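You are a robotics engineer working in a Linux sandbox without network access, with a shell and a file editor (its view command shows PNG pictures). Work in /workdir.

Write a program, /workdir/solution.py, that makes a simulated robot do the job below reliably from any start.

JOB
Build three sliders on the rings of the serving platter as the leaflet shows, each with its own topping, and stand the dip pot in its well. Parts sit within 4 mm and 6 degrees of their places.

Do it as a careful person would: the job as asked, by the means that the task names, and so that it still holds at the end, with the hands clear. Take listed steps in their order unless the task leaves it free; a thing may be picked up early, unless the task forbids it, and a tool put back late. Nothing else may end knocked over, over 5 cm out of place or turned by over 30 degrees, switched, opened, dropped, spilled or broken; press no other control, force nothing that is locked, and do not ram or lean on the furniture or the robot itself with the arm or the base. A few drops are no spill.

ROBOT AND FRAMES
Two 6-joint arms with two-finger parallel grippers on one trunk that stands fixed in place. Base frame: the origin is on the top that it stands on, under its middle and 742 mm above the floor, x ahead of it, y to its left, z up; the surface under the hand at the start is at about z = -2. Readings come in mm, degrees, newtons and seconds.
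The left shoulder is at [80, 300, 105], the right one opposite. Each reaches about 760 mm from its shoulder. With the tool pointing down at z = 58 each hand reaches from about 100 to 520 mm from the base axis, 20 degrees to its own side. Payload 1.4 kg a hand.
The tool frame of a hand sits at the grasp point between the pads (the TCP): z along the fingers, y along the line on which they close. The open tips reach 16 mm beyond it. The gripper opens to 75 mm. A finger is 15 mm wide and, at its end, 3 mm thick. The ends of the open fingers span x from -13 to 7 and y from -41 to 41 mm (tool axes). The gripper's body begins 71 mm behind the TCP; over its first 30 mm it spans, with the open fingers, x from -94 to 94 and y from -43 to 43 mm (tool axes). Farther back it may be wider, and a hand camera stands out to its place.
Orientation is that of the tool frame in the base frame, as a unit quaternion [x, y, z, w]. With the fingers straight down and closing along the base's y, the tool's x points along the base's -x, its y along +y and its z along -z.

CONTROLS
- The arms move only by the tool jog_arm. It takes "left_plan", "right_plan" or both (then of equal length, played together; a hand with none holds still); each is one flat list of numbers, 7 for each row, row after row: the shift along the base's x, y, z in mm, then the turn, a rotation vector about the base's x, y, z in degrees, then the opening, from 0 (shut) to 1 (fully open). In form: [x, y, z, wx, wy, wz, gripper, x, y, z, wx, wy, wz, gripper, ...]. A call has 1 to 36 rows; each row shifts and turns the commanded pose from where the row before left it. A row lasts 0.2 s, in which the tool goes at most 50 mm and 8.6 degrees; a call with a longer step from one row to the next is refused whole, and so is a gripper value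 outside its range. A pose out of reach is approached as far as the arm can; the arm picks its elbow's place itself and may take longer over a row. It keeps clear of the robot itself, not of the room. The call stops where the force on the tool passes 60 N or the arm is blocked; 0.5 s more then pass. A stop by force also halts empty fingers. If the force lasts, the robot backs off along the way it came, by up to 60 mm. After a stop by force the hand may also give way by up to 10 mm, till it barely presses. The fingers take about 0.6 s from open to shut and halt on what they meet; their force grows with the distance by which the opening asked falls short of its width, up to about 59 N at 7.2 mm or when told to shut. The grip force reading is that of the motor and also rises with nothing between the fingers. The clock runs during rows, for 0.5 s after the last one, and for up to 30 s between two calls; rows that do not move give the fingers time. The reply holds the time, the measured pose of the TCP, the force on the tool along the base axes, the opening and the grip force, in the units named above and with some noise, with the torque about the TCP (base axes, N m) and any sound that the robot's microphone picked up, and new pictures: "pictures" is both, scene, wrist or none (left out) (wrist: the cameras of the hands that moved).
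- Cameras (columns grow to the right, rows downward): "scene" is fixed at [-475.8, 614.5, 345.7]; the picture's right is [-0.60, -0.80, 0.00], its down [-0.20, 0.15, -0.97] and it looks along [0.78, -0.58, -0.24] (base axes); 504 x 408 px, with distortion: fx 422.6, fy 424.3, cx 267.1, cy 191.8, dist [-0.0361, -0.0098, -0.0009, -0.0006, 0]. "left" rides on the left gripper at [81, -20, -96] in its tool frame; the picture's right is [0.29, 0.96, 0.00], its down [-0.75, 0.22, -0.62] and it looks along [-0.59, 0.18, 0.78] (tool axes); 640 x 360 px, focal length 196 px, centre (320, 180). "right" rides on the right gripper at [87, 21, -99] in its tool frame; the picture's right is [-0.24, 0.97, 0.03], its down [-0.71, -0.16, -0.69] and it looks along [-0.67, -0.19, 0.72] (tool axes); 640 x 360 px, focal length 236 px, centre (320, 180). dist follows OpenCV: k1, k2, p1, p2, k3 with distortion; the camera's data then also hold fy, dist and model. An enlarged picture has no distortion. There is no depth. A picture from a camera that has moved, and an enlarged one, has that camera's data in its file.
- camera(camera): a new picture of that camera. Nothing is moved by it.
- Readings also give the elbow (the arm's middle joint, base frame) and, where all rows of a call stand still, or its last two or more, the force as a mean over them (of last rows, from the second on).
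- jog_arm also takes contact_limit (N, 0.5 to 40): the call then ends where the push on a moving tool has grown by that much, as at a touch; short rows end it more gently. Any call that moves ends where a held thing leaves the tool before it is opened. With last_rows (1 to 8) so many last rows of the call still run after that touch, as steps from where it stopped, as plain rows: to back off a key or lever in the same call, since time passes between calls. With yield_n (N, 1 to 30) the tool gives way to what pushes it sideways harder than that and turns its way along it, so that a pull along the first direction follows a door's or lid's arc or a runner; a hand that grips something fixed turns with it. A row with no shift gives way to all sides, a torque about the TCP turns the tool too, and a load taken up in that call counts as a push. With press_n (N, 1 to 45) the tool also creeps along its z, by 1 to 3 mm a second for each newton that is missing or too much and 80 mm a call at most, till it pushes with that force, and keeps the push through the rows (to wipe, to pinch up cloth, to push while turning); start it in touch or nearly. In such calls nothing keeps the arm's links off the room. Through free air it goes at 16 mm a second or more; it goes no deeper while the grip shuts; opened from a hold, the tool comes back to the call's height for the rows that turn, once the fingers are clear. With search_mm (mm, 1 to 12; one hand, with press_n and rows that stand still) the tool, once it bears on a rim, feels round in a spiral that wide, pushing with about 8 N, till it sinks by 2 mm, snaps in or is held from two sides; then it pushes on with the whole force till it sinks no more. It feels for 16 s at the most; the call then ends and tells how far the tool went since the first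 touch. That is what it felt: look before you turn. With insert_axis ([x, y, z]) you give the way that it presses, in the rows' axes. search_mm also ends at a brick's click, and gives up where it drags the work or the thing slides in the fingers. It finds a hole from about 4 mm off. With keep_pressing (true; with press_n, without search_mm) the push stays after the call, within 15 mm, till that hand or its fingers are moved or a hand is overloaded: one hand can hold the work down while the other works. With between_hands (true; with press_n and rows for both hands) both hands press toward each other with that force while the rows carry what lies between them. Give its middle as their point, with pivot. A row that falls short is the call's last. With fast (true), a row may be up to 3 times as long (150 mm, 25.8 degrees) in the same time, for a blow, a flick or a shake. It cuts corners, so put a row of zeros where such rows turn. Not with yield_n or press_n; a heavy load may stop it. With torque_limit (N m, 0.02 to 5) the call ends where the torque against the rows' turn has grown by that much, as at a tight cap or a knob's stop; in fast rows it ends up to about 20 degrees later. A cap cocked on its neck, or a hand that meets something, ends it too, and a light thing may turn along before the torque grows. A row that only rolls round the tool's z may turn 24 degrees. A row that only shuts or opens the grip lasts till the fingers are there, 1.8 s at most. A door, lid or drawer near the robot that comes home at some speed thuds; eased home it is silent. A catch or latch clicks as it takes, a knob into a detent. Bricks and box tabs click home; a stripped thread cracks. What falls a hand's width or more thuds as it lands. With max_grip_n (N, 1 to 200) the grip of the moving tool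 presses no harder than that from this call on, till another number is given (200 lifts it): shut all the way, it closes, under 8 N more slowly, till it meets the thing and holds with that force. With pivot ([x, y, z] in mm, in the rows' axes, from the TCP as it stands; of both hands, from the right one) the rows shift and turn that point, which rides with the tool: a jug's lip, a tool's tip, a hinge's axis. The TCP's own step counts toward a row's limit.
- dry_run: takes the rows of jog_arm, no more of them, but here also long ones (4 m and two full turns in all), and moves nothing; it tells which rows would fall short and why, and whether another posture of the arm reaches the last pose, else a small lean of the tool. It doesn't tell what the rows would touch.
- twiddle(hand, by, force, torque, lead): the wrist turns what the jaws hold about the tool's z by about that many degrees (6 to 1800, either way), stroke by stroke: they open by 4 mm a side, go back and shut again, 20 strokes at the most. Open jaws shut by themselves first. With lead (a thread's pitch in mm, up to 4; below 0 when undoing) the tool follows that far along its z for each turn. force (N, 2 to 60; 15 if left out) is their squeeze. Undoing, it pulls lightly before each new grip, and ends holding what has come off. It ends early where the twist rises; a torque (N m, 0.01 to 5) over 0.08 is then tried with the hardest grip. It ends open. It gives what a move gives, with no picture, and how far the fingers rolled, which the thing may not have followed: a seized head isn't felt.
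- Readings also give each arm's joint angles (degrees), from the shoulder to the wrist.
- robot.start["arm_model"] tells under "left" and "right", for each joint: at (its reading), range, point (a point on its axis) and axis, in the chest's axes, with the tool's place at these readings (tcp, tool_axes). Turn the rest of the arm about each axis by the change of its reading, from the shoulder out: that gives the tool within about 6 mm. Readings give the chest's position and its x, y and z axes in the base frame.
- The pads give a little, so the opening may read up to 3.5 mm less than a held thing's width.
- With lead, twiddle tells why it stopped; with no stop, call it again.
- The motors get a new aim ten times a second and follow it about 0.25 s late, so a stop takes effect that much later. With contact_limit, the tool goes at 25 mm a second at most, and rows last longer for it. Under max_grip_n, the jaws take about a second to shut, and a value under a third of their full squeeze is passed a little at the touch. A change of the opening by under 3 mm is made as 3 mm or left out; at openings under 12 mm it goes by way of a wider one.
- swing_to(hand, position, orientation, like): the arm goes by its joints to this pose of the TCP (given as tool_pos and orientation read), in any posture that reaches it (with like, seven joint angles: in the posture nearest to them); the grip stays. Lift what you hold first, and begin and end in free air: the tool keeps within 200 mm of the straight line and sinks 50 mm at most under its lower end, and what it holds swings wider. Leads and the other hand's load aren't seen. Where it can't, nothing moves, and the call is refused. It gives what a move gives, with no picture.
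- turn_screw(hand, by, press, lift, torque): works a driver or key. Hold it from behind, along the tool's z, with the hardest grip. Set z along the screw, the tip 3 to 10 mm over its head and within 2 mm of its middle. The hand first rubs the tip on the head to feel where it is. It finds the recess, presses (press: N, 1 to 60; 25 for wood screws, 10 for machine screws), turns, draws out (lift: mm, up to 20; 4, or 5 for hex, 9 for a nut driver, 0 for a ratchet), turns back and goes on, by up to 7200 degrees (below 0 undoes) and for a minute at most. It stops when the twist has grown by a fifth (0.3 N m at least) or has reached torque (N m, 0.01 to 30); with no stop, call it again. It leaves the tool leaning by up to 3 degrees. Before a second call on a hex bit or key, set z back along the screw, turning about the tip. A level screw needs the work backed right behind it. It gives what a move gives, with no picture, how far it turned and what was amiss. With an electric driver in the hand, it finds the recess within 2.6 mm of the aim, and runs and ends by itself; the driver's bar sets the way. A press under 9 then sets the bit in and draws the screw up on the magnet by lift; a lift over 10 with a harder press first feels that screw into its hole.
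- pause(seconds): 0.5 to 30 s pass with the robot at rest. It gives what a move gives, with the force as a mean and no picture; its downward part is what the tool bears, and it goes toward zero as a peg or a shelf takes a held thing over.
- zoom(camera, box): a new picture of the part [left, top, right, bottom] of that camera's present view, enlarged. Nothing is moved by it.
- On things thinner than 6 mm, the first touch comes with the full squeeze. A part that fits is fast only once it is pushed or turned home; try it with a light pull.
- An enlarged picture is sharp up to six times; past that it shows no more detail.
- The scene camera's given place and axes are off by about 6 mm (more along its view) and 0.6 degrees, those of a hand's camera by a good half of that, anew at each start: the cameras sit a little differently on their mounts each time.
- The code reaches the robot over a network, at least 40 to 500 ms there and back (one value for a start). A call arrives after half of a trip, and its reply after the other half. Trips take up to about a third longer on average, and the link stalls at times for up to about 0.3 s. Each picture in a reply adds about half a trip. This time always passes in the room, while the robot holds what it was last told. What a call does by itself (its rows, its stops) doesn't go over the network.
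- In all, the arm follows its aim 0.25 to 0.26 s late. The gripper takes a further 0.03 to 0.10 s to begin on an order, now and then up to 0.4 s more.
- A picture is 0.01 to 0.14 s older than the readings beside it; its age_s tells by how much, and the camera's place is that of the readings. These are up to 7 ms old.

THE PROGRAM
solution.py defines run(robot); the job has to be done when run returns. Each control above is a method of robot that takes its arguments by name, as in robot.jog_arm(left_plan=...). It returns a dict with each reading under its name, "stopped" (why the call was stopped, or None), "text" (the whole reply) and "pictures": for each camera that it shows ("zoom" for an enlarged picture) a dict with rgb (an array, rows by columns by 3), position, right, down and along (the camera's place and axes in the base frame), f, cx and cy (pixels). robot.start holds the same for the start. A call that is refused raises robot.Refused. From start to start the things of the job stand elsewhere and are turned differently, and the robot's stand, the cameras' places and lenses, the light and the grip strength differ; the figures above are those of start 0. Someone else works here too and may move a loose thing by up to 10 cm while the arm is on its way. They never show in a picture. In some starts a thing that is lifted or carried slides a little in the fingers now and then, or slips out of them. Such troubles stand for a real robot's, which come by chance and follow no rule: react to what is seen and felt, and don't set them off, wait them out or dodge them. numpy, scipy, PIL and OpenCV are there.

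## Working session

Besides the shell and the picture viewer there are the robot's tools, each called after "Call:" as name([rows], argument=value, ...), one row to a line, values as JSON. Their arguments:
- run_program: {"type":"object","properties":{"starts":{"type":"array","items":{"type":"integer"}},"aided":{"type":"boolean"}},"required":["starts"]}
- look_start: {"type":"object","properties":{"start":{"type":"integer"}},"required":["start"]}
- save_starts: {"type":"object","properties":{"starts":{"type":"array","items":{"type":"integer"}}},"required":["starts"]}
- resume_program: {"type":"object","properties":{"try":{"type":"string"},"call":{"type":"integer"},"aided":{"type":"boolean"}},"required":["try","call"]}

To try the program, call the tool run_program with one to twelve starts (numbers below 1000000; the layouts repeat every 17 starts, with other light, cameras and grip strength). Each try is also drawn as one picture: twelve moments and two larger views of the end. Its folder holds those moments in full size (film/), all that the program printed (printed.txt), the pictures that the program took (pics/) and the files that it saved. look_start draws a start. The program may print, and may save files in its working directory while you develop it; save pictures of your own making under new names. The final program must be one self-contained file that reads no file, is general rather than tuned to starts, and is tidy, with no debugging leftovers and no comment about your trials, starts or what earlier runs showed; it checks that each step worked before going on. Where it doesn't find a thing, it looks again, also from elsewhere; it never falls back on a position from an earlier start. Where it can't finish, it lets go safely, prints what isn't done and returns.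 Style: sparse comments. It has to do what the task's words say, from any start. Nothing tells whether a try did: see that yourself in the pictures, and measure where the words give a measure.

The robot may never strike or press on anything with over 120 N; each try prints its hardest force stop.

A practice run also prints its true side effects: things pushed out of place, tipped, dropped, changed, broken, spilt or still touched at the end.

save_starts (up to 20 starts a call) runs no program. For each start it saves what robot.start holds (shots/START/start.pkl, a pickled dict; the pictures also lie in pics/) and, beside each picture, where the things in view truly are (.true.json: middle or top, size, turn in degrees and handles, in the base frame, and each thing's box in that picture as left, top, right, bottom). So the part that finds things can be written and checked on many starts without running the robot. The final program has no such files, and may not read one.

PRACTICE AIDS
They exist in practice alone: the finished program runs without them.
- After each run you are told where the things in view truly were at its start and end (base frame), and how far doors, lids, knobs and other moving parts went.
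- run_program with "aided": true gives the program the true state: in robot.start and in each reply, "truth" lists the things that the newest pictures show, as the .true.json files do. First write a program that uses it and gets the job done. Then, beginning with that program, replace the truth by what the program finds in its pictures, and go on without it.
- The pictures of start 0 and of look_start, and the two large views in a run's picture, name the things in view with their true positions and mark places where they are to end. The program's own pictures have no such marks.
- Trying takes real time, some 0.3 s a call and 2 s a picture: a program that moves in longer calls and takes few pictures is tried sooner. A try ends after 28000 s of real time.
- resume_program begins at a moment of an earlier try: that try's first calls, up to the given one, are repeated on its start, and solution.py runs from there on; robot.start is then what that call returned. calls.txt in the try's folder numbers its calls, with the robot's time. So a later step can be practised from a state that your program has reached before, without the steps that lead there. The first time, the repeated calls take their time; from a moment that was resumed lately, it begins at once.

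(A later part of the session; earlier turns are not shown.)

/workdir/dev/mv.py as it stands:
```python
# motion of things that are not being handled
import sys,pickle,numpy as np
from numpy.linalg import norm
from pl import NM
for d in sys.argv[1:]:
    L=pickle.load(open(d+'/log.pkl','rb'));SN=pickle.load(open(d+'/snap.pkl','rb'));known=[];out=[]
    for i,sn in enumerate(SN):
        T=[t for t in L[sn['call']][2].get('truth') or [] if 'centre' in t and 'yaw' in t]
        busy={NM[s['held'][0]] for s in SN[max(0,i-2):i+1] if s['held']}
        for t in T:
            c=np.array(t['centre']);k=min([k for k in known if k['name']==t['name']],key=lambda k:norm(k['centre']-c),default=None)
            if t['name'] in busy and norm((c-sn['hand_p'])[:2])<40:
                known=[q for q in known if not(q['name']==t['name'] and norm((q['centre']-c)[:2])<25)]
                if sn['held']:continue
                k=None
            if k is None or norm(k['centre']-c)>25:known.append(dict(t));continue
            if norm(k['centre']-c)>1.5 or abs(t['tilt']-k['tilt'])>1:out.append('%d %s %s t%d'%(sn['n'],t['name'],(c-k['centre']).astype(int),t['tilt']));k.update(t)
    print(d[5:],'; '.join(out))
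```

```bash
cd /workdir; export OMP_NUM_THREADS=1 OPENBLAS_NUM_THREADS=1; python3 dev/ev.py runs/035*; python3 dev/mv.py runs/035*; for d in runs/035*; do echo $d; grep "PLAN\|placed\|drift\|!!\|found" $d/out.txt | sed 's/array//g; s/, (\[.*//; s/^PLAN \([a-z ]*\) \[.*cost/\nP \1/' | tr -s ' ' | tr '\n' '~' | sed 's/~~/\n/g; s/~/;/g' | grep -A2 "!!" | cut -c1-230; done
```

```text
035_start310 | The platter is complete. | plans 18 stock 1 moved 0 found 1 shift 1 !! 6 notseen 0 t 572.8
      bot 1.1 fri 0.3 tom 0.3 ses 0.3 | bot 1.4 fri 1.8 oni 1.3 ses 1.4 | bot 0.8 fri 0.8 pin 1.9 ses 0.8 | dip 0.2
035_start312 | The platter is complete. | plans 20 stock 1 moved 0 found 2 shift 0 !! 7 notseen 0 t 696.0
      bot 0.9 fri 0.9 tom 2.3 ses 1.2 | bot 1.6 fri 1.6 oni 0.7 ses 1.6 | bot 1.0 fri 1.0 pin 1.4 ses 2.2 | dip 1.5
035_start315 | The platter is complete. | plans 17 stock 1 moved 0 found 0 shift 0 !! 5 notseen 0 t 544.6
      bot 0.7 fri 0.7 tom 0.8 ses 1.5 | bot 3.0 fri 1.6 oni 0.8 ses 0.8 | bot 2.9 fri 0.4 pin 1.6 ses 0.7 | dip 1.4
035_start320 | The platter is complete. | plans 23 stock 1 moved 0 found 0 shift 0 !! 7 notseen 0 t 912.4
      bot 0.2 fri 0.2 tom 2.2 ses 1.1 | bot 1.2 fri 0.8 oni 1.2 ses 0.8 | bot 0.2 fri 1.0 pin 1.0 ses 1.0 | dip 1.1
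035_start321 | The platter is complete. | plans 19 stock 1 moved 1 found 3 shift 0 !! 8 notseen 0 t 787.0
      bot 1.2 fri 2.2 tom 1.6 ses 1.6 | bot 2.6 fri 2.1 oni 1.4 ses 1.4 | bot 1.8 fri 0.5 pin 2.0 ses 1.1 | dip 1.3
035_start310 72 bottom bun [6 5 0] t0; 78 bottom bun [-2  1  0] t0; 204 fried patty [-1 -1 -1] t0
035_start312 136 fried patty [ 9 -7  0] t0
035_start315 75 bottom bun [-2 -1  0] t0; 93 bottom bun [-2  1  0] t0
035_start320 93 bottom bun [5 0 0] t0; 117 fried patty [-4 -3  0] t0; 117 bottom bun [-4 -3  0] t0
035_start321 120 sesame top bun [ 2 -2  0] t0
runs/035_start310
P patty 0.5 None; !! INJECT slip -18.62036562103375; !! lift first 6.736289856404297 18.384931415724807; drift None 7.7; !! doubt bottom bun [333.6 -47. 17.9]; placed patty (([ 7.4, -0.4, -0. ])
P bottom bun 0.8 [-65. 45. 0.]; placed bottom bun (([34.6, 74.8, -0. ])
P bottom bun 0.0 None; placed bottom bun (([ 0.3, -0.7, -0. ])
--
P pineapple 4.0 None; !! INJECT slip -12.714275175414286; !! lift first -1.9633514082049643 12.72780823974454; drift [-0.2 -0.1 0. ] 2.0; placed pineapple (([ 1.5, 0.4, -0.1])
P onion 0.5 None; !! INJECT drag [-2. 5.5 0. ]; drift [-0.7 0. 0. ] 0.4; placed onion (([-0.5, 0.1, -0.1])
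P tomato 1.3 None; drift [ 0.5 -0.3 0. ] 1.0; placed tomato (([ 0.6, 0.5, -0. ])
P top bun 4.4 None; drift [-0.1 -0.3 0. ] 2.4; placed top bun (([ 3. , -0.5, -0.1])
runs/035_start312
P patty 0.5 None; !! stopped in row 3 (left hand): the held thing left the tool; the commanded pose is now the measured one []; !! lift first 10.934187911741086 42.60553099857955; placed patty None; found patty [387. 352.8 2.1] [0
P patty 2.2 None; drift [ 0.6 -0.5 0. ] 0.6; placed patty (([-0.1, 0.8, 0. ])
P patty 0.4 None; drift [ 0. -0.1 0. ] 1.5; placed patty (([-1.9, 0.7, 0. ])
--
P pineapple 0.4 None; !! INJECT slip -18.989718461800955; !! lift first 5.400325743893273 17.08360263325811; drift [ 1.9 -0.1 0. ] inf; !! doubt patty [343. -2.8 31.8]; placed pineapple None; found pineapple [353.7 -8.4 45.3] [ 0.
P patty 2.3 [-25. 45. 0.]; placed patty (([-123. , 76.7, -15.9])
P patty 0.0 None; !! doubt bottom bun [342.8 -2.5 15.9]
P bottom bun 1.4 [116. 45. 0.]; placed bottom bun (([17. , 77.3, 0. ])
P bottom bun 0.2 None; placed bottom bun (([-0.5, 0.3, 0. ])
--
P top bun 1.7 None; !! INJECT drag [1.6 5.2 0. ]; drift [ 0.8 -0.5 0. ] 1.9; placed top bun (([-1.6, -1.7, -0. ]);
runs/035_start315
P patty 0.0 None; !! INJECT drag [5.3 3. 0. ]; drift [ 0.4 -0.9 0. ] 4.1; placed patty (([ 4.3, -0.3, 0.1])
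P patty 0.0 None; drift [-0.9 -1.5 0. ] 0.5; placed patty (([-0.2, 0.5, 0.1])
P patty 0.2 None; !! INJECT drag [-5.5 -0.1 0. ]; drift [-1.1 0.5 0. ] 2.1; placed patty (([-1.6, 0.7, 0.1])
P patty 1.3 None; drift [ 0.7 0.4 -0. ] 2.3; placed patty (([ 0.8, -1.9, 0.1])
P tomato 1.7 None; !! INJECT drag [-4.5 2.8 0. ]; !! lift first 6.095729697100712 10.714788530210072; drift [0.3 0.7 0. ] 3.2; placed tomato (([ 2.3, -3.5, 0.1])
P tomato 0.5 None; !! lift first 3.7008931669058596 8.096313720499019; drift [-0. 1.2 0. ] 1.1; placed tomato (([ 0.8, -2. , 0.1])
P onion 0.0 None; drift [-0.4 1.6 0. ] 0.8; placed onion (([-0.4, -0.3, 0.1])
P pineapple 0.2 None; drift [-1. -0.5 0. ] 1.0; placed pineapple (([-0.3, 1.1, 0.2])
runs/035_start320
P patty 1.7 None; !! INJECT drag [-4.8 1.3 0. ]; drift [ 0. -0. 0.] 1.9; placed patty (([ 1. , -1.4, 0. ])
P patty 2.3 None; !! INJECT drag [5.1 3.5 0. ]; drift None 2.4; placed patty (([1.5, 2.6, 0. ])
P patty 0.5 None; drift [0.6 1.8 0. ] 1.0; placed patty (([-0.9, 0.1, 0. ])
P tomato 2.1 None; !! INJECT drag [4.1 2.2 0. ]; !! lift first 6.896292385538668 11.07075907392187; drift [-0.1 -4.7 0. ] 2.0; !! doubt bottom bun [438.4 50.1 16.5]; !! doubt patty [438.1 50.7 32.8]; placed tomato (([ 0.1, -1.8, 0
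P bottom bun 1.6 [-25. 45. 0.]; placed bottom bun (([76. , 78.4, 0. ])
P bottom bun 2.2 [-149.4 -166.2 -14.3]
--
P patty 0.6 None; !! doubt bottom bun [436.6 56.5 16.7]
P bottom bun 0.9 None; placed bottom bun (([ 0.2, -0.3, -0. ])
P patty 0.6 None
runs/035_start321
;P dip pot 0.5 None; !! stopped in row 17 (left hand): the held thing left the tool; the commanded pose is now the measured one []; !! lift first 18.578991122087672 52.33362824039707; placed dip pot None; found dip pot [307. 105.9
P dip pot 0.0 None; placed dip pot (([0.1, 1.7, 0. ])
P bottom bun 0.2 None; placed bottom bun (([ 1.4, -0. , -0. ])
--
P onion 4.0 None; !! stopped in row 15 (right hand): the held thing left the tool; the commanded pose is now the measured one []; !! lift first 6.350515772122032 49.65776902742087; placed onion None; found onion [ 375.6 -198.9 -2.
P onion 4.2 None; !! INJECT drag [-5.8 -0.9 0. ]; drift [0.1 0.5 0. ] 3.5; placed onion (([-1.3, -2.2, -0. ])
P onion 0.0 None; drift [-0.2 0.5 0. ] 1.6; placed onion (([ 2.5, -0.4, -0. ])
P pineapple 1.3 None; drift [-0.3 0. 0. ] 1.3; placed pineapple (([-0.1, -1. , 0. ])
--
P top bun 4.0 None; !! INJECT drag [-3.3 -2.6 0. ]; drift None 2.4; placed top bun (([-1.1, -0.5, -0. ])
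P top bun 0.0 None; drift [-0.1 0.4 0. ] 1.6; placed top bun (([ 2.7, -0.7, -0. ])
P top bun 11.2 [-65. 45. 0.]; placed top bun (([ 33.1, 77.4, -40.2])
P top bun 0.0 None; !! stopped in row 3 (left hand): the held thing left the tool; the commanded pose is now the measured one []; !! lift first 27.74396171796608 45.409964375942266; placed top bun None; found top bun [395.8 102.8 
P top bun 34.9 None; drift [ 0.9 -0.1 0. ] 1.0; placed top bun (([ 2.1, -0.6, -0. ]);
```

```bash
cd /workdir && cat dev/mk.sh && cat dev/src/f_job.py
```

```text
#!/bin/sh
# mk.sh -> solution.py with debug lines and logger; mk.sh final -> clean file
cd /workdir
if [ "$1" = final ]; then cat dev/src/*.py | grep -v '#D$' > solution.py; else cat dev/src/*.py dev/logger.py > solution.py; fi
if [ "$1" = inject ]; then cat dev/inject.py >> solution.py; fi
python3 -c "import ast;ast.parse(open('solution.py').read())"
SURVEY = [(25, 290, 140), (15, 160, 145), (-45, 160, 145), (-25, 290, 140)]
SEARCH = [(0, 220, 140), (-50, 280, 140), (-70, 220, 140), (-40, 340, 135), (-15, 340, 135), (40, 220, 140),
          (-20, 160, 145), (20, 340, 135), (-65, 350, 135), (-90, 200, 140)]
PARKED = (35, 180, 145)
SQUEEZE = {'dip pot': 9., 'bottom bun': 1.5, 'tomato': 1.5, 'top bun': 1.5}


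class Job:
    def __init__(self, robot):
        self.robot = robot
        self.arms = [Arm(name, robot.start) for name in ('left', 'right')]
        self.scene = Scene(self.arms)
        self.planner = Planner(self.scene)
        self.active, self.served, self.doubted = self.arms[0], {}, {}

    # Moving

    def jog(self, steps, rest=1, **options):
        plans = {arm.name + '_plan': [float(v) for row in rows + [[0] * 6] * rest for v in (*row, arm.opening / 75)]
                 for arm, rows in steps.items()}
        reply = readings = self.robot.jog_arm(**plans, **options)
        if reply['stopped']:
            # Fingers that have lost their part need this long to show it.
            readings = self.robot.pause(seconds=1.5)
        for arm in self.arms:
            arm.read(readings)
            arm.last_view = None
        if reply['stopped'] or any('reach' in k or 'sound' in k for k in reply): print('   !!', reply['stopped'], [(k, v) for k, v in reply.items() if 'reach' in k or 'sound' in k])  #D
        return reply

    def move(self, goals, stride=42., **options):
        """Moves hands to true poses, by at most stride mm a row."""
        ends = {arm: arm.reading_within_reach(*pose) for arm, pose in goals.items()}
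        for n in range(1, 35):
            steps = {}
            for arm, end in ends.items():
                poses = sweep(arm, arm.p, arm.R, *end, n)
                steps[arm] = [np.r_[q - p, rotvec(S @ R.T) / DEG] for (p, R), (q, S) in zip(poses, poses[1:])]
            if all(norm(row[:3]) <= stride and norm(row[3:]) <= 8.4 for rows in steps.values() for row in rows):
                return self.jog(steps, **options)
        self.move({arm: sweep(arm, *arm.pose(), *pose, 2)[1] for arm, pose in goals.items()}, stride)
        return self.move(goals, stride, **options)

    def settle(self, arm, point, target, across, above):
        """Steps a point of the hand down to just above a target. Single rows are the arm's most exact moves."""
        last, aim = np.zeros(2), arm.p[2]
        for attempt in range(14):
            p, R = arm.pose()
            miss = target - p - R @ point
            gap, off = -miss[2], norm(miss[:2])
            print('      settle', -miss)  #D
            if gap < above and off < across * (1 if gap > 0 else 1.6) + 0.1 * max(attempt - 3, 0):
                return True
            if arm.p[2] > aim + 7 or (arm.held and not self.holding(arm)):
                break
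            height = max(gap / 2 - 1, 0.6 * above) + 0.7 * min(off, 2)
            shift = np.r_[miss[:2], min(height - gap, 0)] if gap > 0 else 2.5 * UP
            overshot = gap > 0 and miss[:2] @ last < -0.4 * last @ last
            shift = shift / max(2 if overshot else 1, norm(shift) / 8)
            self.jog({arm: [arm.nudge(shift)]}, rest=0)
            last, aim = miss[:2] * (off > 1), aim + shift[2]
        return False

    def travel(self, arm, p, R):
        """Up, over and down to a pose. False if the held part is lost on the way."""
        start_p, start_R = arm.pose()
        height = self.planner.travel_height(arm, p, R)
        legs = [(np.r_[p[:2], max(height, p[2])], R)]
        if start_p[2] < height - 3:
            legs.insert(0, (np.r_[start_p[:2], height + 2], start_R))
        if p[2] < height - 3:
            legs.append((p, R))
        for pose in legs:
            for _ in range(3):
                stopped = self.move({arm: pose}, 28. if arm.held else 42.)['stopped']
                print('      travel', pose[0], arm.pose()[0] - pose[0], arm.width)  #D
                if arm.held and not self.holding(arm):
                    return False
                if norm(arm.pose()[0] - pose[0]) < 8:
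                    break
                if stopped and 'left the tool' not in stopped:
                    raise Unfinished(f'the {arm.name} arm is blocked')
        return True

    def park(self, arm):
        p, R = arm.station(*PARKED)
        if norm(arm.pose()[0] - p) > 30:
            self.travel(arm, p, R)

    def make_room(self, arm):
        self.park(self.arms[arm is self.arms[0]])
        self.active = arm

    # Looking

    def close_up(self, arm, point):
        """An enlarged picture round a point of the tool frame."""
        view = View(self.robot.start['pictures'][arm.name])
        view.p, view.R = arm.eye, arm.eye_axes
        half = np.array([16, 9]) * round(view.f / 26)
        middle = np.clip(view.project(point), half, view.cover.shape[::-1] - half).astype(int)
        return self.robot.zoom(camera=arm.name, box=np.r_[middle - half, middle + half].tolist())['pictures']['zoom']

    def look(self, arm):
        """Takes a picture and brings the map up to date with it."""
        scene = self.scene
        view = scene.add(arm, self.robot.camera(camera=arm.name)['pictures'][arm.name])
        view.absent = scene.update(view, scene.landmarks())
        print('   look', len(scene.views), [t.kind[:3] for t in view.seen], 'absent', [t.kind for t in view.absent], view.slack[:3], round(scene.size, 4))  #D
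        for part in view.absent:
            if part in scene.parts and (found := scene.discover(view, [part.kind])):
                print('   moved', part.kind, part.p, found.p)  #D
                scene.parts[scene.parts.index(part)] = found
        for old in scene.views[:-1]:
            old.image = old.cover = None
        return view

    def inspect(self, arm, part):
        """Measures a part in a close view. False if it has moved; one that is not there goes off the map."""
        scene, before, (p, R) = self.scene, part.p, arm.pose()
        if part not in scene.parts:
            return False
        view = scene.add(arm, self.close_up(arm, (part.p + HEIGHT[part.kind] / 2 * UP - p) @ R))
        if part.rest is None and part.kind != 'dip pot':
            scene.find_rest(view, part)
        scene.update(view, [part])
        print('   inspect', len(scene.views), part.kind, part in view.seen, part.p - before, view.slack[:3])  #D
        if part not in view.seen:
            scene.parts.remove(part)
        elif part.kind == 'dip pot' and scene.sighted(view, view.seen[part])[1][2, 2] < np.cos(4.5 * DEG):
            part.rest = None
            scene.adjust()
        return part in view.seen and apart(part.p, before) < 10

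    def calibrate_cameras(self):
        views = {arm: [] for arm in self.arms}
        for station in reversed(SURVEY):
            self.move({arm: arm.station(*station) for arm in self.arms}, rest=2)
            for arm in self.arms:
                view = View(self.close_up(arm, TIPS))
                view.p, view.R = arm.stated_eye, arm.eye_axes
                views[arm].append(view)
        for arm in self.arms:
            shift, score = fingertips(views[arm], arm.width)
            print('   tips', arm.name, shift, round(score, 2))  #D
            if score < 0.25:
                raise Unfinished(f'the {arm.name} camera does not show the fingertips')
            arm.eye = arm.stated_eye + shift

    def survey(self):
        scene = self.scene
        self.calibrate_cameras()
        for arm in self.arms:
            scene.add(arm, self.robot.start['pictures'][arm.name])
            arm.opening = 0.
        for station in SURVEY:
            reply = self.move({arm: arm.station(*station) for arm in self.arms}, rest=2, pictures='wrist')
            for arm in self.arms:
                scene.add(arm, reply['pictures'][arm.name])
        stations = list(SEARCH)
        while True:
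            self.move({arm: arm.station(*PARKED) for arm in self.arms})
            missing = scene.take_stock()
            print('stock', missing, scene.common[:3], scene.size)  #D
            if not missing:
                return scene.find_trays()
            if not stations:
                raise Unfinished('not found: ' + ', '.join(missing))
            for arm in self.arms:
                for station in stations[:3]:
                    reply = self.move({arm: arm.station(*station)}, rest=2, pictures='wrist')
                    scene.add(arm, reply['pictures'][arm.name])
                self.move({arm: arm.station(*PARKED)})
            del stations[:3]

    def viewpoints(self, arms):
        """Takes pictures from above where the first hand is, then from ever farther away."""
        p, R = arms[0].pose()
        stops = [(arm, arm.station(*station)) for arm in arms for station in SURVEY + SEARCH]
        stops.sort(key=lambda stop: apart(stop[1][0], p) + 100 * (stop[0] is not arms[0]))
        for arm, pose in [(arms[0], (np.r_[p[:2], 135], R))] + stops:
            self.make_room(arm)
            self.travel(arm, *pose)
            yield self.look(arm)

    def search_parts(self):
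        scene = self.scene
        for view in self.viewpoints(self.arms if self.active is self.arms[0] else self.arms[::-1]):
            while scene.missing() and (found := scene.discover(view, scene.missing())):
                print('   found', found.kind, found.p, found.R[:, 2])  #D
                scene.parts.append(found)
                self.doubt(self.tops_near(found.p, 85))
            if not scene.missing():
                return
        raise Unfinished('not found again: ' + ', '.join(scene.missing()))

    def search_platter(self, arm):
        scene = self.scene
        for view in self.viewpoints([arm]):
            if scene.platter not in view.seen and not self.served:
                rings = [found.p for found, _ in scene.detect(view, ['ring'], scene.level(ON_TRAY))]
                scene.platter = scene.find_platter(rings, [view]) or scene.platter
                scene.update(view, [scene.platter])
            print('   platter search', scene.platter.p, scene.platter in view.seen)  #D
            if scene.platter in view.seen:
                return
        raise Unfinished('the platter is not found again')

    # Handling

    @staticmethod
    def hold(arm):
        """How far the tips are below the held part's top, and how far they have closed past its width."""
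        held, kind = arm.held, arm.held.part.kind
        return (held.p - TIPS) @ held.R[:, 2] + HEIGHT[kind] * held.size, 2 * RADIUS[kind] * held.size - arm.width

    def holding(self, arm):
        depth, pinch = self.hold(arm)
        return depth > 0 and -5 < pinch < 20

    def release(self, arm):
        """Opens the fingers and lifts them clear of the part."""
        kind, (depth, pinch) = arm.held.part.kind, self.hold(arm)
        if pinch > depth + 4:
            # The tips may rest on top of the part and would drag it as they open.
            print('   !! lift first', depth, pinch)  #D
            self.jog({arm: [arm.nudge(5 * UP)]})
        arm.opening, arm.held = self.planner.opening(kind), None
        for _ in range(4):
            if arm.width < arm.opening - 3:
                self.jog({arm: []}, rest=3)
        self.rise(arm, HEIGHT[kind] + 16)

    def rise(self, arm, by):
        p, R = arm.pose()
        for _ in range(3):
            if arm.pose()[0][2] < p[2] + by - 6:
                self.move({arm: (p + by * UP, R)}, 12.)

    def see_held(self, arm):
        """Fits the held part in a close view: its seeming shift in the hand, and its axes."""
        held = arm.held
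        view = self.scene.add(arm, self.close_up(arm, held.p + HEIGHT[held.part.kind] / 2 * held.R[:, 2]))
        self.scene.update(view, [])  #D
        p, R = view.hand_p + view.hand_R @ (held.p + held.bias), view.hand_R @ held.R
        best, result = 0, (np.zeros(3), held.R)
        for reach, tilt, doubt in (3., 0.2, 0), (12., 0.2, 0.05), (12., 10., 0.18):
            found = fit(view, held.part.kind, p, R, held.size, reach, tilt)
            if confirmed(view, found) and found.match - doubt > best:
                best, result = found.match - doubt, ((found.p - p) @ view.hand_R, view.hand_R.T @ found.R)
        if not best: print('   held part not seen', arm.width)  #D
        return result

    def follow_held(self, arm, lifted=True):
        """Notes where the part has been pushed or has slid to in the fingers. False if it has left them."""
        held, down = arm.held, -arm.pose()[1][2] * [1, 0, 1]
        if self.holding(arm):
            shift, R = self.see_held(arm)
            # The distance from the camera is too uncertain to count in full.
            ray, aside = held.p - HEIGHT[held.part.kind] / 2 * down - arm.eye, np.cross([0, 1, 0], down)
            sunk = solve(np.column_stack([down, ray, [0, 1, 0]]), shift)[0]
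            step = aside * (shift @ (0.78 * aside + 0.31 * down))
            print('   held', held.p, 'raw', shift, 'along', round(sunk if lifted else step @ aside, 1), rotvec(R @ inv(held.R)) / DEG, arm.width)  #D
            if lifted and (sunk > 2 or norm(R[:, 2] - held.R[:, 2]) > 5 * DEG):
                step, held.R = sunk * down, R
                print('   slid')  #D
            held.p, held.bias = held.p + step, held.bias + shift - step
        return self.holding(arm)

    def grip_pose(self, plan, above):
        part = plan.part
        axes = lean(part.R[:, 2]) if part.R[2, 2] < np.cos(5 * DEG) else np.eye(3)
        p, R = self.planner.grip_pose(part.kind, part.p, axes, plan.yaw, plan.tilt)
        return p + above * axes[:, 2], R

    def hover(self, plan):
        """Brings the open fingers over the part. False if it has moved away."""
        arm, part = plan.arm, plan.part
        over = HEIGHT[part.kind] * self.scene.size - TIP_HEIGHT.get(part.kind, 2.5)
        self.make_room(arm)
        arm.opening = self.planner.opening(part.kind)
        self.travel(arm, *self.grip_pose(plan, max(over + 16, 36)))
        self.look(arm)
        return self.inspect(arm, part)

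    def pick(self, plan):
        """Takes up the part that the hand hovers over. False if it is not held afterwards."""
        scene, arm, part = self.scene, plan.arm, plan.part
        over = HEIGHT[part.kind] * scene.size - TIP_HEIGHT.get(part.kind, 2.5)
        self.move({arm: self.grip_pose(plan, over + 6)}, 15.)
        if not self.inspect(arm, part):
            return False
        p, R = self.grip_pose(plan, over + 1)
        self.settle(arm, TIPS, p + R @ TIPS, 2.2, 9.)
        self.move({arm: self.grip_pose(plan, 4.)}, 15.)
        if not self.inspect(arm, part):
            return False
        p, R = self.grip_pose(plan, -1.2)
        if not self.settle(arm, TIPS, p + R @ TIPS, 1.6, 2.2):
            return False
        arm.opening, across = 0., 2 * RADIUS[part.kind] * scene.size
        for _ in range(2):
            self.jog({arm: []}, rest=4, max_grip_n=SQUEEZE.get(part.kind, 3.))
        print('   width', part.kind, round(arm.width - across, 1))  #D
        scene.parts.remove(part)
        (p, R), squash = arm.pose(), np.diag([1, min(1, (arm.width + 1) / across), 1])
        foot, bias = (part.p - p) @ R * [1, 0, 1], np.array([0.55, 0.45 * arm.side, 0])
        arm.held = SimpleNamespace(part=part, size=scene.size, p=foot - bias, R=squash @ R.T @ part.R, bias=bias,
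                                   taken_with=R)
        if self.follow_held(arm, lifted=False):
            # A part that the closing fingers push aside drags what it lies on.
            if norm(arm.held.p + bias - foot) > 1.8:
                self.doubt(self.tops_near(part.p, 25))
            self.rise(arm, 20)
        if not self.follow_held(arm):
            self.release(arm)
        return arm.held is not None

    def put_back(self, arm):
        held, R = arm.held, arm.held.taken_with
        if self.travel(arm, held.part.p - R @ held.p + 20 * UP, R):
            self.settle(arm, held.p, held.part.p, 2., 2.8)
        self.release(arm)

    def put(self, plan, point):
        """Sets the held part down at a point of the platter's frame. Gives the part if it is seen there."""
        scene, arm, held = self.scene, plan.arm, plan.arm.held
        spot, brim = scene.spot(point), max(-point[2], 0) * scene.size
        yaw = self.planner.approach(arm, plan.part, spot, np.eye(3), plan.tilt, spot[2] + 14)[1]
        if yaw is None:
            return self.put_back(arm)

        def goal(above):
            R = attitude(yaw, plan.tilt)
            R = lean(np.cross(*(R @ held.R).T[:2])).T @ R
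            return scene.spot(point) + (brim + above) * UP - R @ held.p, R

        if not self.travel(arm, *goal(headroom(arm) + 5)):
            return self.release(arm)
        platter = scene.platter
        if platter in self.look(arm).absent:
            self.search_platter(arm)
            if scene.platter is not platter:
                return self.put(plan, point)
            self.travel(arm, *goal(headroom(arm) + 5))
        if self.follow_held(arm):
            self.move({arm: goal(8)}, 15.)
            self.look(arm)
        if self.follow_held(arm):
            if brim:
                self.settle(arm, held.p, scene.spot(point) + brim * UP, 0.7, 3.)
            self.settle(arm, held.p, scene.spot(point), 1., 2.8)
        self.release(arm)
        part = Thing(plan.part.kind, scene.spot(point), np.eye(3), on_platter(point[2]))
        stack = [layer for layer in self.served if apart(layer.p, part.p) < 25]
        scene.parts.append(part)
        self.look(arm)
        seen = self.inspect(arm, part)
        if stack:
            self.check_stack(arm.last_view, stack, apart(part.p, scene.spot(point)) if seen else np.inf)
        return part if seen else None

    def check_stack(self, view, stack, miss):
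        """A part that touches down while the hand still moves drags the layers under it along."""
        drift = self.scene.drift(view, stack[0])
        print('   drift', drift, round(miss, 1))  #D
        if drift is not None and norm(drift) > 1.8:
            for layer in stack:
                self.scene.forget(layer)
                layer.p = layer.p + drift
            if not all(self.sits(layer, self.served[layer], 2.8) for layer in stack):
                return self.doubt(stack)
        if miss > 4.5:
            self.doubt(stack[-1:])

    # The job

    def below(self, step):
        return [part for part, served in self.served.items() if served == step - 3 > 0]

    def tops_near(self, p, distance):
        return [part for part in self.served if apart(part.p, p) < distance and not self.scene.covered(part)]

    def doubt(self, parts):
        """These served parts may have been knocked, so their steps are taken up again."""
        for part in parts:
            self.doubted[self.served.pop(part)] = self.scene.forget(part)
            print('   !! doubt', part.kind, part.p)  #D

    def middles(self, step):
        """What a step's part is to be centred on, in the platter's frame: its ring and the layer below."""
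        point = STEPS[step][1]
        return [point] + [np.r_[self.scene.local(part.p)[:2], point[2]] for part in self.below(step)]

    def sits(self, part, step, tolerance):
        spots = [self.scene.spot(point) for point in self.middles(step)]
        level = abs(part.p[2] - spots[0][2]) < 4 and part.R[2, 2] > np.cos(3.5 * DEG)
        return part.kind == KIT[step] and level and all(apart(part.p, spot) < tolerance for spot in spots)

    def choose(self, kind, point, avoid):
        """Plans the next carry. What is in the way is set aside first, and strays are used before fresh parts."""
        scene, spot = self.scene, self.scene.spot(point)
        loose = sorted((part for part in scene.parts if part not in self.served), key=lambda part: norm(part.p - spot))
        near = [part for part in loose if apart(part.p, spot) < 62 * scene.size]
        suited = [part for part in near if part.kind == kind][:1] or [part for part in loose if part.kind == kind]
        if others := [part for part in near if part not in suited]:
            plan = self.planner.aside(max(others, key=scene.top), avoid)
        else:
            plans = {part: self.planner.route(part, spot, avoid) for part in suited}
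            plan = plans[min(plans, key=lambda part: plans[part].cost - 50 * (part.rest is not ON_TRAY))]
        if plan.cost == np.inf:
            raise Unfinished(f'there is no way to carry the {kind} to its place')
        print('PLAN', kind, point, plan.arm.name, plan.part.p, 'tilt', plan.tilt, 'turn', round(plan.yaw - plan.arm.bearing(plan.part.p)), 'cost', round(plan.cost, 1), plan.stop)  #D
        return plan

    def serve(self, step):
        """Brings a part to its place on the platter, again and again until it is seen there."""
        scene, kind, point = self.scene, KIT[step], np.mean(self.middles(step), 0)
        undone, avoid, tolerance = self.undone(), [], 3.4 if kind == 'dip pot' else 2.6
        for _ in range(12):
            if scene.missing():
                self.search_parts()
            if self.undone() != undone:
                return
            plan = self.choose(kind, point, avoid)
            if not self.hover(plan):
                continue
            part = plan.part
            # A layer that has been shifted may have taken the one below along.
            if plan.stop is None and apart(self.doubted.pop(step, part).p, part.p) > 1.8 and self.below(step):
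                return self.doubt(self.below(step))
            if not self.sits(part, step, tolerance - 0.25):
                if not self.pick(plan):
                    avoid += [(plan.arm, plan.yaw)] * (part in scene.parts)
                    continue
                part = self.put(plan, point if plan.stop is None else plan.stop)
            print('   placed', kind, part and ((part.p - scene.spot(STEPS[step][1])) @ scene.platter.R, scene.sighted(scene.views[-1], scene.views[-1].seen[part])[1][:2, 2] / DEG))  #D
            if part and self.sits(part, step, tolerance) and self.undone() == undone:
                self.served[part] = step
                return
            if part and plan.stop is None:
                tolerance = min(tolerance + 0.25, 3.4)
        raise Unfinished(f'the {kind} does not come to lie in its place')

    def undone(self):
        return [step for step in range(len(STEPS)) if step not in self.served.values()]

    def build(self):
        scene = self.scene

        def urgency(step):
            """Layer by layer, and in a layer the farthest ring first, so that little is carried over fresh stacks."""
            layer = (step + 2) // 3
            kinds = KIT[3 * layer - 2:3 * layer + 1]
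            sources = [part.p for part in scene.parts if part.kind in kinds and part not in self.served]
            return layer, step not in self.doubted, -sum(apart(scene.spot(STEPS[step][1]), p) for p in sources)

        self.survey()
        for _ in range(3 * len(STEPS)):
            if not self.undone():
                return
            self.serve(min(self.undone(), key=urgency))
        raise Unfinished('the parts do not stay in their places')

    def withdraw(self):
        for arm in self.arms:
            if arm.held:
                self.put_back(arm)
            self.park(arm)


def run(robot):
    job = Job(robot)
    try:
        job.build()
        print('The platter is complete.')
    except (Unfinished, robot.Refused) as reason:
        print(f'Stopped: {reason}. Not in place:', ', '.join(KIT[step] for step in job.undone()))
    try:
        job.withdraw()
    except (Unfinished, robot.Refused) as reason:
        print(f'The hands are not clear: {reason}.')
```

```bash
cd /workdir && cat dev/src/d_scene.py
```

```text
class Thing:
    """A part, by the middle of its foot, or the platter. Its height is rest @ (table, tray floor, size)."""

    def __init__(self, kind, p, R, rest):
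        self.kind, self.p, self.R, self.rest = kind, p, R, rest


ON_TABLE, ON_TRAY = np.array([1., 0., 0.]), np.array([1., 1., 0.])


def on_platter(height=0.):
    return np.array([1., 0., BOARD_HEIGHT + height])


class Scene:
    """What the cameras have seen, and the estimate that explains it best."""

    # Table height, tray floor, common size; then for each kind its own size and the bias of its edges in pixels.
    USUAL = np.r_[-4, TRAY_FLOOR, 1, np.zeros(2 * len(KINDS))]
    SPREAD = np.r_[8, 0.3, 0.06, [0.01, 0.3] * len(KINDS)]

    def __init__(self, arms):
        self.arms, self.views, self.parts, self.platter, self.rims = arms, [], [], None, []
        self.common = self.USUAL.copy()

    @property
    def size(self):
        return self.common[2]

    def level(self, rest):
        return rest @ self.common[:3]

    def spot(self, point):
        return self.platter.p + self.size * self.platter.R @ point

    def local(self, p):
        return (p - self.platter.p) @ self.platter.R / self.size

    def top(self, part):
        return (part.p + self.size * CLOUD[part.kind] @ part.R.T)[:, 2].max()

    def covered(self, part):
        return any(apart(other.p, part.p) < 25 and other.p[2] > part.p[2] + 4 for other in self.parts)

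    def add(self, arm, picture):
        view = View(picture)
        R = view.R @ arm.eye_axes.T
        view.q = arm.joints(view.p - R @ arm.stated_eye, R)[0]
        view.arm, view.width, view.slack, view.seen = arm, arm.width, np.zeros(6), {}
        if arm.last_view:
            view.slack, view.seen, arm.last_view.seen = arm.last_view.slack, arm.last_view.seen, {}
        self.aim(view)
        self.mask(view)
        self.views.append(view)
        arm.last_view = view
        return view

    @staticmethod
    def aim(view):
        view.hand_p, view.hand_R, by_errors = view.arm.locate(view.q, view.slack)
        view.p, view.R = view.hand_p + view.hand_R @ view.arm.eye, view.hand_R @ view.arm.eye_axes
        return by_errors

    def mask(self, view):
        view.cover[:] = 0
        order = sorted(self.parts, key=lambda t: t.p[2] - apart(t.p, view.p))
        view.rank = {part: i + 1 for i, part in enumerate(order)}
        for part in order:
            view.hide(part.p + self.size * CLOUD[part.kind] @ part.R.T, view.rank[part])
        held = view.arm.held
        if held:
            view.hide(view.hand_p + (held.p + self.size * CLOUD[held.part.kind] @ held.R.T) @ view.hand_R.T, 200)
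        for sections in (finger(view.width, -1), finger(view.width, 1)):
            for pair in zip(sections, sections[1:]):
                view.hide(view.hand_p + np.vstack(pair) @ view.hand_R.T, 255)

    @staticmethod
    def sighting(view, found):
        """A fit in the camera's frame, with the errors that averaging over edge points does not remove."""
        d = (found.p - view.p) @ view.R
        information = twice(view.R.T) @ found.information @ twice(view.R)
        if found.kind == 'platter':
            noise, depth = np.diag([0.1] * 3 + [0.002] * 3) ** 2, 0.002
        else:
            noise = np.diag([0.25 + 0.3 * norm(d) / view.f] * 3 + [0.03] * 3) ** 2
            depth = 0.02 if found.resting else 0.008
            axis = found.R[:, 2] @ view.R
            noise[3:, 3:] += 100 * np.outer(axis, axis)
        noise[:3, :3] += depth ** 2 * np.outer(d, d)
        return SimpleNamespace(kind=found.kind, d=d / found.size, R=view.R.T @ found.R, shown=found.shown, f=view.f,
                               weight=solve(np.eye(6) + information @ noise, information),
                               trust=200 if found.kind == 'platter' and found.match > 0.85 else 20)

    def sighted(self, view, sighting):
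        """The pose that one sighting gives, and how its place depends on the common values."""
        factor = np.zeros(len(self.common))
        factor[2] = 1
        if sighting.kind in KINDS:
            i = 3 + 2 * KINDS.index(sighting.kind)
            factor[i:i + 2] = 1, sighting.d[2] / sighting.f / RADIUS[sighting.kind]
        ray = view.R @ sighting.d
        return view.p + ray * (factor @ self.common), view.R @ sighting.R, np.outer(ray, factor)

    def adjust(self, rounds=2):
        """Robust least squares over the common values, the arms' errors, the things and each view's slack."""
        views = [view for view in self.views if view.seen]
        things = list(dict.fromkeys(thing for view in views for thing in view.seen))
        ends = np.cumsum([0, len(self.common)] + [len(Arm.SPREAD)] * 2 + [6] * len(things))
        index = {key: slice(a, b) for key, a, b in zip([self, *self.arms, *things], ends, ends[1:])}
        n, stiff = ends[-1], np.repeat([0.5, 0.2 * DEG], 3) ** -2
        for _ in range(rounds):
            H, b, slacks = np.zeros((n, n)), np.zeros(n), []
            prior = np.r_[self.SPREAD, Arm.SPREAD, Arm.SPREAD] ** -2
            H[np.diag_indices(n)] = np.r_[prior, np.tile([1e-4] * 3 + [1.] * 3, len(things))]
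            b[:len(prior)] = -prior * np.concatenate([self.common - self.USUAL] + [a.errors for a in self.arms])
            for thing in things:
                if thing.rest is not None:
                    i = index[thing].start
                    columns = [0, 1, 2, i + 2, i + 3, i + 4]
                    J = np.hstack([np.outer([-1, 0, 0], thing.rest), np.eye(3)])
                    w = np.array([0.15, 0.001, 0.001]) ** -2
                    H[np.ix_(columns, columns)] += J.T * w @ J
                    b[columns] -= J.T * w @ [thing.p[2] - self.level(thing.rest), -thing.R[1, 2], thing.R[0, 2]]
            for view in views:
                by_errors = self.aim(view)
                columns = np.r_[(index[self], index[view.arm], *(index[thing] for thing in view.seen))]
                m, own = len(columns), np.eye(6 * len(view.seen))
                rows, weighted, misses = [], [], []
                for k, (thing, sighting) in enumerate(view.seen.items()):
                    p, R, by_common = self.sighted(view, sighting)
                    turn = rotvec(R @ thing.R.T) if thing.kind == 'platter' else skew(thing.R[:, 2]) @ R[:, 2]
                    miss, by_hand = np.concatenate([p - thing.p, turn]), lever(p - view.hand_p)
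                    rows.append(np.hstack([np.vstack([by_common, 0 * by_common]), by_hand @ by_errors,
                                           -own[6 * k:6 * k + 6], by_hand]))
                    weighted.append(sighting.weight @ rows[-1] / (1 + miss @ sighting.weight @ miss / sighting.trust))
                    misses.append(miss)
                A, c = np.vstack(rows).T @ np.vstack(weighted), -np.concatenate(misses) @ np.vstack(weighted)
                slack = solve(A[m:, m:] + np.diag(stiff), np.column_stack([A[m:, :m], c[m:] - stiff * view.slack]))
                H[np.ix_(columns, columns)] += A[:m, :m] - A[:m, m:] @ slack[:, :m]
                b[columns] += c[:m] - A[:m, m:] @ slack[:, m]
                slacks.append((columns, slack))
            x = solve(H, b)
            self.common += x[index[self]]
            for arm in self.arms:
                arm.errors += x[index[arm]]
            for thing in things:
                thing.p, thing.R = thing.p + x[index[thing]][:3], rot(x[index[thing]][3:]) @ thing.R
            for view, (columns, slack) in zip(views, slacks):
                view.slack = view.slack + slack[:, -1] - slack[:, :-1] @ x[columns]
        for view in self.views:
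            self.aim(view)

    def detect(self, view, kinds, z, tilt=3., expected=()):
        """Things of these kinds that stand at about height z: the best fit and the likeness to each kind."""
        centre = view.p + view.R[:, 2] * 150
        spots = list(circles(view, z + 14, centre, 300, np.arange(21, 39, 1.5), 0.42)[:20])
        if 'dip pot' in kinds:
            spots += list(circles(view, z + 35, centre, 300, np.arange(20, 30, 1.5), 0.42)[:20])
        detections = []
        for spot in spots:
            fits, scores = {}, {}
            for kind in kinds if spot[2] < z + 20 else ['dip pot']:
                foot = z + (BOARD_HEIGHT - TRAY_FLOOR) * (kind == 'ring')
                height = foot + {'ring': 0, 'dip pot': 34, 'bottom bun': 14, 'top bun': 12}.get(kind, 8)
                p = view.p + (spot - view.p) * (view.p[2] - height) / (view.p[2] - spot[2])
                guess = SimpleNamespace(kind=kind, p=np.r_[p[:2], foot], R=np.eye(3), size=self.size, match=1)
                if likeness(view, guess) > 0.01:
                    found = fit(view, kind, guess.p, guess.R, self.size, 12., tilt)
                    if found and found.shown > 0.55 and abs(found.p[2] - foot) < 0.15 * norm(p - view.p):
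                        fits[kind], scores[kind] = found, likeness(view, found)
            if scores and max(scores.values()) > 0.25:
                best = max(scores, key=lambda kind: scores[kind] * (1.3 if kind in expected else 1))
                detections.append((fits[best], scores))
        detections.sort(key=lambda d: -max(d[1].values()) * d[0].match)
        return [d for i, d in enumerate(detections) if all(apart(d[0].p, e[0].p) > 35 for e in detections[:i])]

    def take_stock(self):
        """Builds the map from all views so far. Gives the names of what is still missing."""
        self.parts, self.platter, entries = [], None, []
        for view in self.views:
            self.mask(view)
            if not hasattr(view, 'detections'):
                view.detections = [(self.sighting(view, found), scores)
                                   for found, scores in self.detect(view, KINDS + ['ring'], self.level(ON_TRAY))]
            entries += [(view, *detection) for detection in view.detections]
        entries.sort(key=lambda e: norm(e[1].d) / max(e[2].values()))
        for gate in (0, 18, 25, 30, 30):
            votes = {}
            for view in self.views:
                view.seen = {}
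            for view, sighting, scores in entries:
                rest = on_platter() if sighting.kind == 'ring' else ON_TRAY
                ray = view.R @ sighting.d
                p = view.p + ray * ((self.level(rest) - view.p[2]) / ray[2] if gate else self.size)
                thing = min(votes, key=lambda t: apart(t.p, p), default=None)
                if thing is None or apart(thing.p, p) >= gate:
                    thing = Thing(sighting.kind, p, np.eye(3), rest)
                    votes[thing] = dict.fromkeys(KINDS + ['ring'], 0.)
                if thing.kind == sighting.kind:
                    view.seen[thing] = sighting
                for kind, score in scores.items():
                    votes[thing][kind] += score ** 2 * min(1, (260 / norm(sighting.d)) ** 2)
            self.adjust(5)
        self.votes = votes  #D
        rings = [t for t in votes if max(votes[t], key=votes[t].get) == 'ring']
        self.platter = self.find_platter([ring.p for ring in rings], self.views)
        others = [t for t in votes if t not in rings and (self.platter is None or self.outside(t.p) > 0)]
        others.sort(key=lambda t: -max(votes[t].values()))
        others = [t for i, t in enumerate(others) if all(apart(t.p, stronger.p) > 45 for stronger in others[:i])]
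        table = np.array([[votes[t][kind] for kind in KIT] for t in others]).reshape(-1, len(KIT))
        missing = list(KIT)
        for i, j in zip(*linear_sum_assignment(table, maximize=True)):
            if table[i, j] > max(0.6, 0.4 * table[i].max()):
                self.parts.append(Thing(KIT[j], others[i].p, np.eye(3), ON_TRAY))
                missing.remove(KIT[j])
        for _ in range(2):
            for view in self.views:
                self.mask(view)
                view.seen = {}
                self.track(view, self.landmarks())
            self.adjust(4)
        return missing + ['platter'] * (self.platter is None)

    def find_platter(self, rings, views):
        guesses = []
        for (a, b), (i, j) in product(combinations(rings, 2), product(range(3), repeat=2)):
            if i != j and abs(apart(a, b) / apart(RINGS[i], RINGS[j]) / self.size - 1) < 0.1:
                d = (b - a) * np.sign(j - i)
                R = rot(np.arctan2(d[1], d[0]) * UP)
                p = (a + b - self.size * R @ (RINGS[i] + RINGS[j])) / 2
                if all(apart(p, guess.p) > 20 for guess in guesses):
                    guesses.append(Thing('platter', np.r_[p[:2], self.level(on_platter())], R, on_platter()))
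        evidence = {}
        for guess in guesses:
            fits = [fit(view, 'platter', guess.p, guess.R, self.size, 8.) for view in views]
            if any(found and found.match > 0.65 and found.shown > 0.4 for found in fits):
                evidence[guess] = sum(found.evidence for found in fits if found)
        print('platter evidence', np.round(sorted(evidence.values())))  #D
        return max(evidence, key=evidence.get, default=None)

    def find_trays(self):
        """Fits a rim round the parts on either side of the platter."""
        for side in (-1, 1):
            anchors = {part: part.p for part in self.parts if side * (part.p[1] - self.platter.p[1]) > 0}
            if not anchors:
                continue
            P = np.array(list(anchors.values()))
            middle, t = np.r_[P.mean(0)[:2], self.common[0] + TRAY_RIM - 1], np.arange(-260, 261, 2.)
            X = middle + np.stack(np.broadcast_arrays(t[None], t[:, None], 0), -1)
            edges, total = 0, 1e-3
            for view in self.views:
                u = view.project(X)
                weight = view.sees(u, 0) * ((X - view.p) @ view.R[:, 2] > 50) * (250 / norm(X - view.p, axis=2)) ** 4
                edges, total = edges + directions(view.sample(u), 0.03) @ [1, 1j] * weight, total + weight
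            best = 0, None
            for angle in np.arange(180) * DEG:
                R, aligned = rot(angle * UP), np.real(edges / total * np.exp(-2j * angle))
                turned = cv2.warpAffine(aligned, cv2.getRotationMatrix2D((130, 130), angle / DEG, 1), aligned.shape)
                low, high = ((P - middle) @ R).min(0) - 20, ((P - middle) @ R).max(0) + 20
                lines = [gaussian_filter1d(image[(t > low[k]) & (t < high[k])].mean(0), 1.5)
                         for k, image in ((1, turned), (0, -turned.T))]
                for half in np.outer(np.arange(0.88, 1.1, 0.01), TRAY):
                    scores = np.array([np.interp([t - h, t + h], t, line).sum(0) * (t - h < a) * (t + h > b)
                                       for line, h, a, b in zip(lines, half, low, high)])
                    if scores.max(1).sum() > best[0]:
                        best = scores.max(1).sum(), (middle + R[:, :2] @ t[scores.argmax(1)], R, half)
            print('tray', round(best[0], 2), best[1][0], best[1][2] * 2, rotvec(best[1][1])[2] / DEG)  #D
            if best[0] > 1.5:
                self.rims.append((anchors, *best[1]))

    def trays(self):
        """Middle, axes and half size of each tray. They follow their parts as the map is refined."""
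        for anchors, middle, R, half in self.rims:
            yield middle + np.median([part.p - p for part, p in anchors.items()], 0), R, half

    def track(self, view, things):
        """Fits things of the map in a view. Gives those that should be in plain sight and are not."""
        absent = []
        for thing in things:
            distance, rank = norm(thing.p - view.p), view.rank.get(thing, 0)
            view.seen.pop(thing, None)
            if distance > 400:
                continue
            stacked = thing.kind not in ('platter', 'dip pot') and thing.rest is not None and thing.rest[2] > 0
            if stacked or thing.rest is ON_TRAY or thing is self.platter:
                found = fit(view, thing.kind, thing.p, thing.R, self.size, 8., 0.3 if stacked else 1.5, rank, stacked)
            else:
                found = fit_leaning(view, thing.kind, thing.p, thing.R, self.size, rank)
            if found and (found.shown > 0.45 or thing is self.platter):
                if confirmed(view, found, rank):
                    view.seen[thing] = self.sighting(view, found)
                elif distance < 280 and (found.match < 0.4 if thing is self.platter else found.shown > 0.6):
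                    absent.append(thing)
        return absent

    def landmarks(self):
        """What is followed from view to view. Layers of a stack look too much alike from the side."""
        parts = [part for part in self.parts if part.rest is ON_TRAY and not self.covered(part)]
        return parts + [self.platter] * bool(self.platter)

    def forget(self, thing):
        """The thing has moved: its earlier sightings go on serving the arms' calibration only."""
        former = copy(thing)
        for view in self.views:
            if thing in view.seen:
                view.seen[former] = view.seen.pop(thing)
        return former

    def missing(self):
        kinds = list(KIT)
        for part in self.parts + [arm.held.part for arm in self.arms if arm.held]:
            kinds.remove(part.kind)
        return kinds

    def update(self, view, things):
        """Takes a new view in, following things that have shifted. Gives those that are gone."""
        absent = self.track(view, things)
        self.adjust()
        for thing in [thing for thing in things if thing in view.seen and view.seen[thing].shown > 0.6]:
            p = self.sighted(view, view.seen[thing])[0]
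            distance = norm(p - view.p)
            if norm(np.cross(p - thing.p, p - view.p)) > (1 + distance / 100) * distance:
                print('   shifted', thing.kind, p - thing.p, round(distance))  #D
                sighting = view.seen.pop(thing)
                if distance < 260:
                    self.forget(thing)
                    view.seen[thing], thing.p = sighting, p
                self.adjust()
        view.arm.slack = view.slack
        return absent

    def drift(self, view, bun):
        """How far a stack has slid, from the near side of its bottom bun. None if that is not seen."""
        found = fit(view, 'stack', bun.p, bun.R, self.size, 4., 0.3, resting=True)
        if found and found.match > 0.55 and abs(found.p[2] - bun.p[2]) < 7:
            ray = found.p + HEIGHT[bun.kind] / 2 * UP - view.p
            return found.p - bun.p - ray * (found.p - bun.p)[2] / ray[2]

    def outside(self, X):
        """How far points are outside the platter's footprint."""
        return self.size * (abs(self.local(X)) - BOARD)[..., :2].max(-1)

    def find_rest(self, view, part):
        """Takes a stray part to lie flat on what is under it, unless the view fits clearly better with a lean."""
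        on_tray = any((abs((part.p - middle) @ R) - half)[:2].max() < 0 for middle, R, half in self.trays())
        rest = on_platter() if self.outside(part.p) < 0 else ON_TRAY if on_tray else ON_TABLE
        if under := [HEIGHT[other.kind] for other in self.parts if other is not part and apart(other.p, part.p) < 22]:
            rest = rest + sum(under) * UP
        p, rank = np.r_[part.p[:2], self.level(rest)], view.rank[part]
        flat = fit(view, part.kind, p, np.eye(3), self.size, 14., 0.3, rank, True)
        free = fit_leaning(view, part.kind, part.p, part.R, self.size, rank)
        print('   rest', rest, flat and (round(flat.match, 2), flat.p - p), free and (round(free.match, 2), free.p - p, free.R[:2, 2] / DEG))  #D
        if flat and free and flat.match > max(0.8, free.match - 0.08) and abs(flat.p[2] - p[2]) < 3.5:
            self.forget(part)
            part.p, part.R, part.rest = flat.p, np.eye(3), rest

    def explained(self, view, found, scores):
        """Whether a fit is only a known part mistaken for another, or lies where it would be hidden."""
        middle = found.p + HEIGHT[found.kind] / 2 * found.R[:, 2]
        for part in self.parts:
            top = self.top(part)
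            heights = np.array([(part.p[2] + top) / 2, top, middle[2]])
            misses = apart(view.p + np.outer(heights - view.p[2], middle - view.p) / (middle[2] - view.p[2]), part.p)
            mistaken = misses[0] < 14 and scores.get(part.kind, 0) >= scores[found.kind]
            if mistaken or (middle[2] < top + 2 and any(misses < [22, 22, 35])):
                return True
        floor = on_platter() if self.outside(found.p) < -15 else ON_TABLE
        return found.p[2] < self.level(floor) - 11

    def discover(self, view, kinds):
        """A part of one of these kinds that is not on the map, at whatever height it lies."""
        best, part = 0.6, None
        highest = max([self.top(p) for p in self.parts if p.kind != 'dip pot'] + [self.level(on_platter())])
        for z in np.arange(self.level(ON_TRAY), highest + 10, 16):
            for found, scores in self.detect(view, KINDS, z, 10., kinds):
                score = scores[found.kind] * (0.5 + found.match / 2) * (found.kind in kinds)
                if score > best and found.p[2] < highest + 15 and not self.explained(view, found, scores):
                    best, part = score, Thing(found.kind, found.p, found.R, None)
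        return part
```

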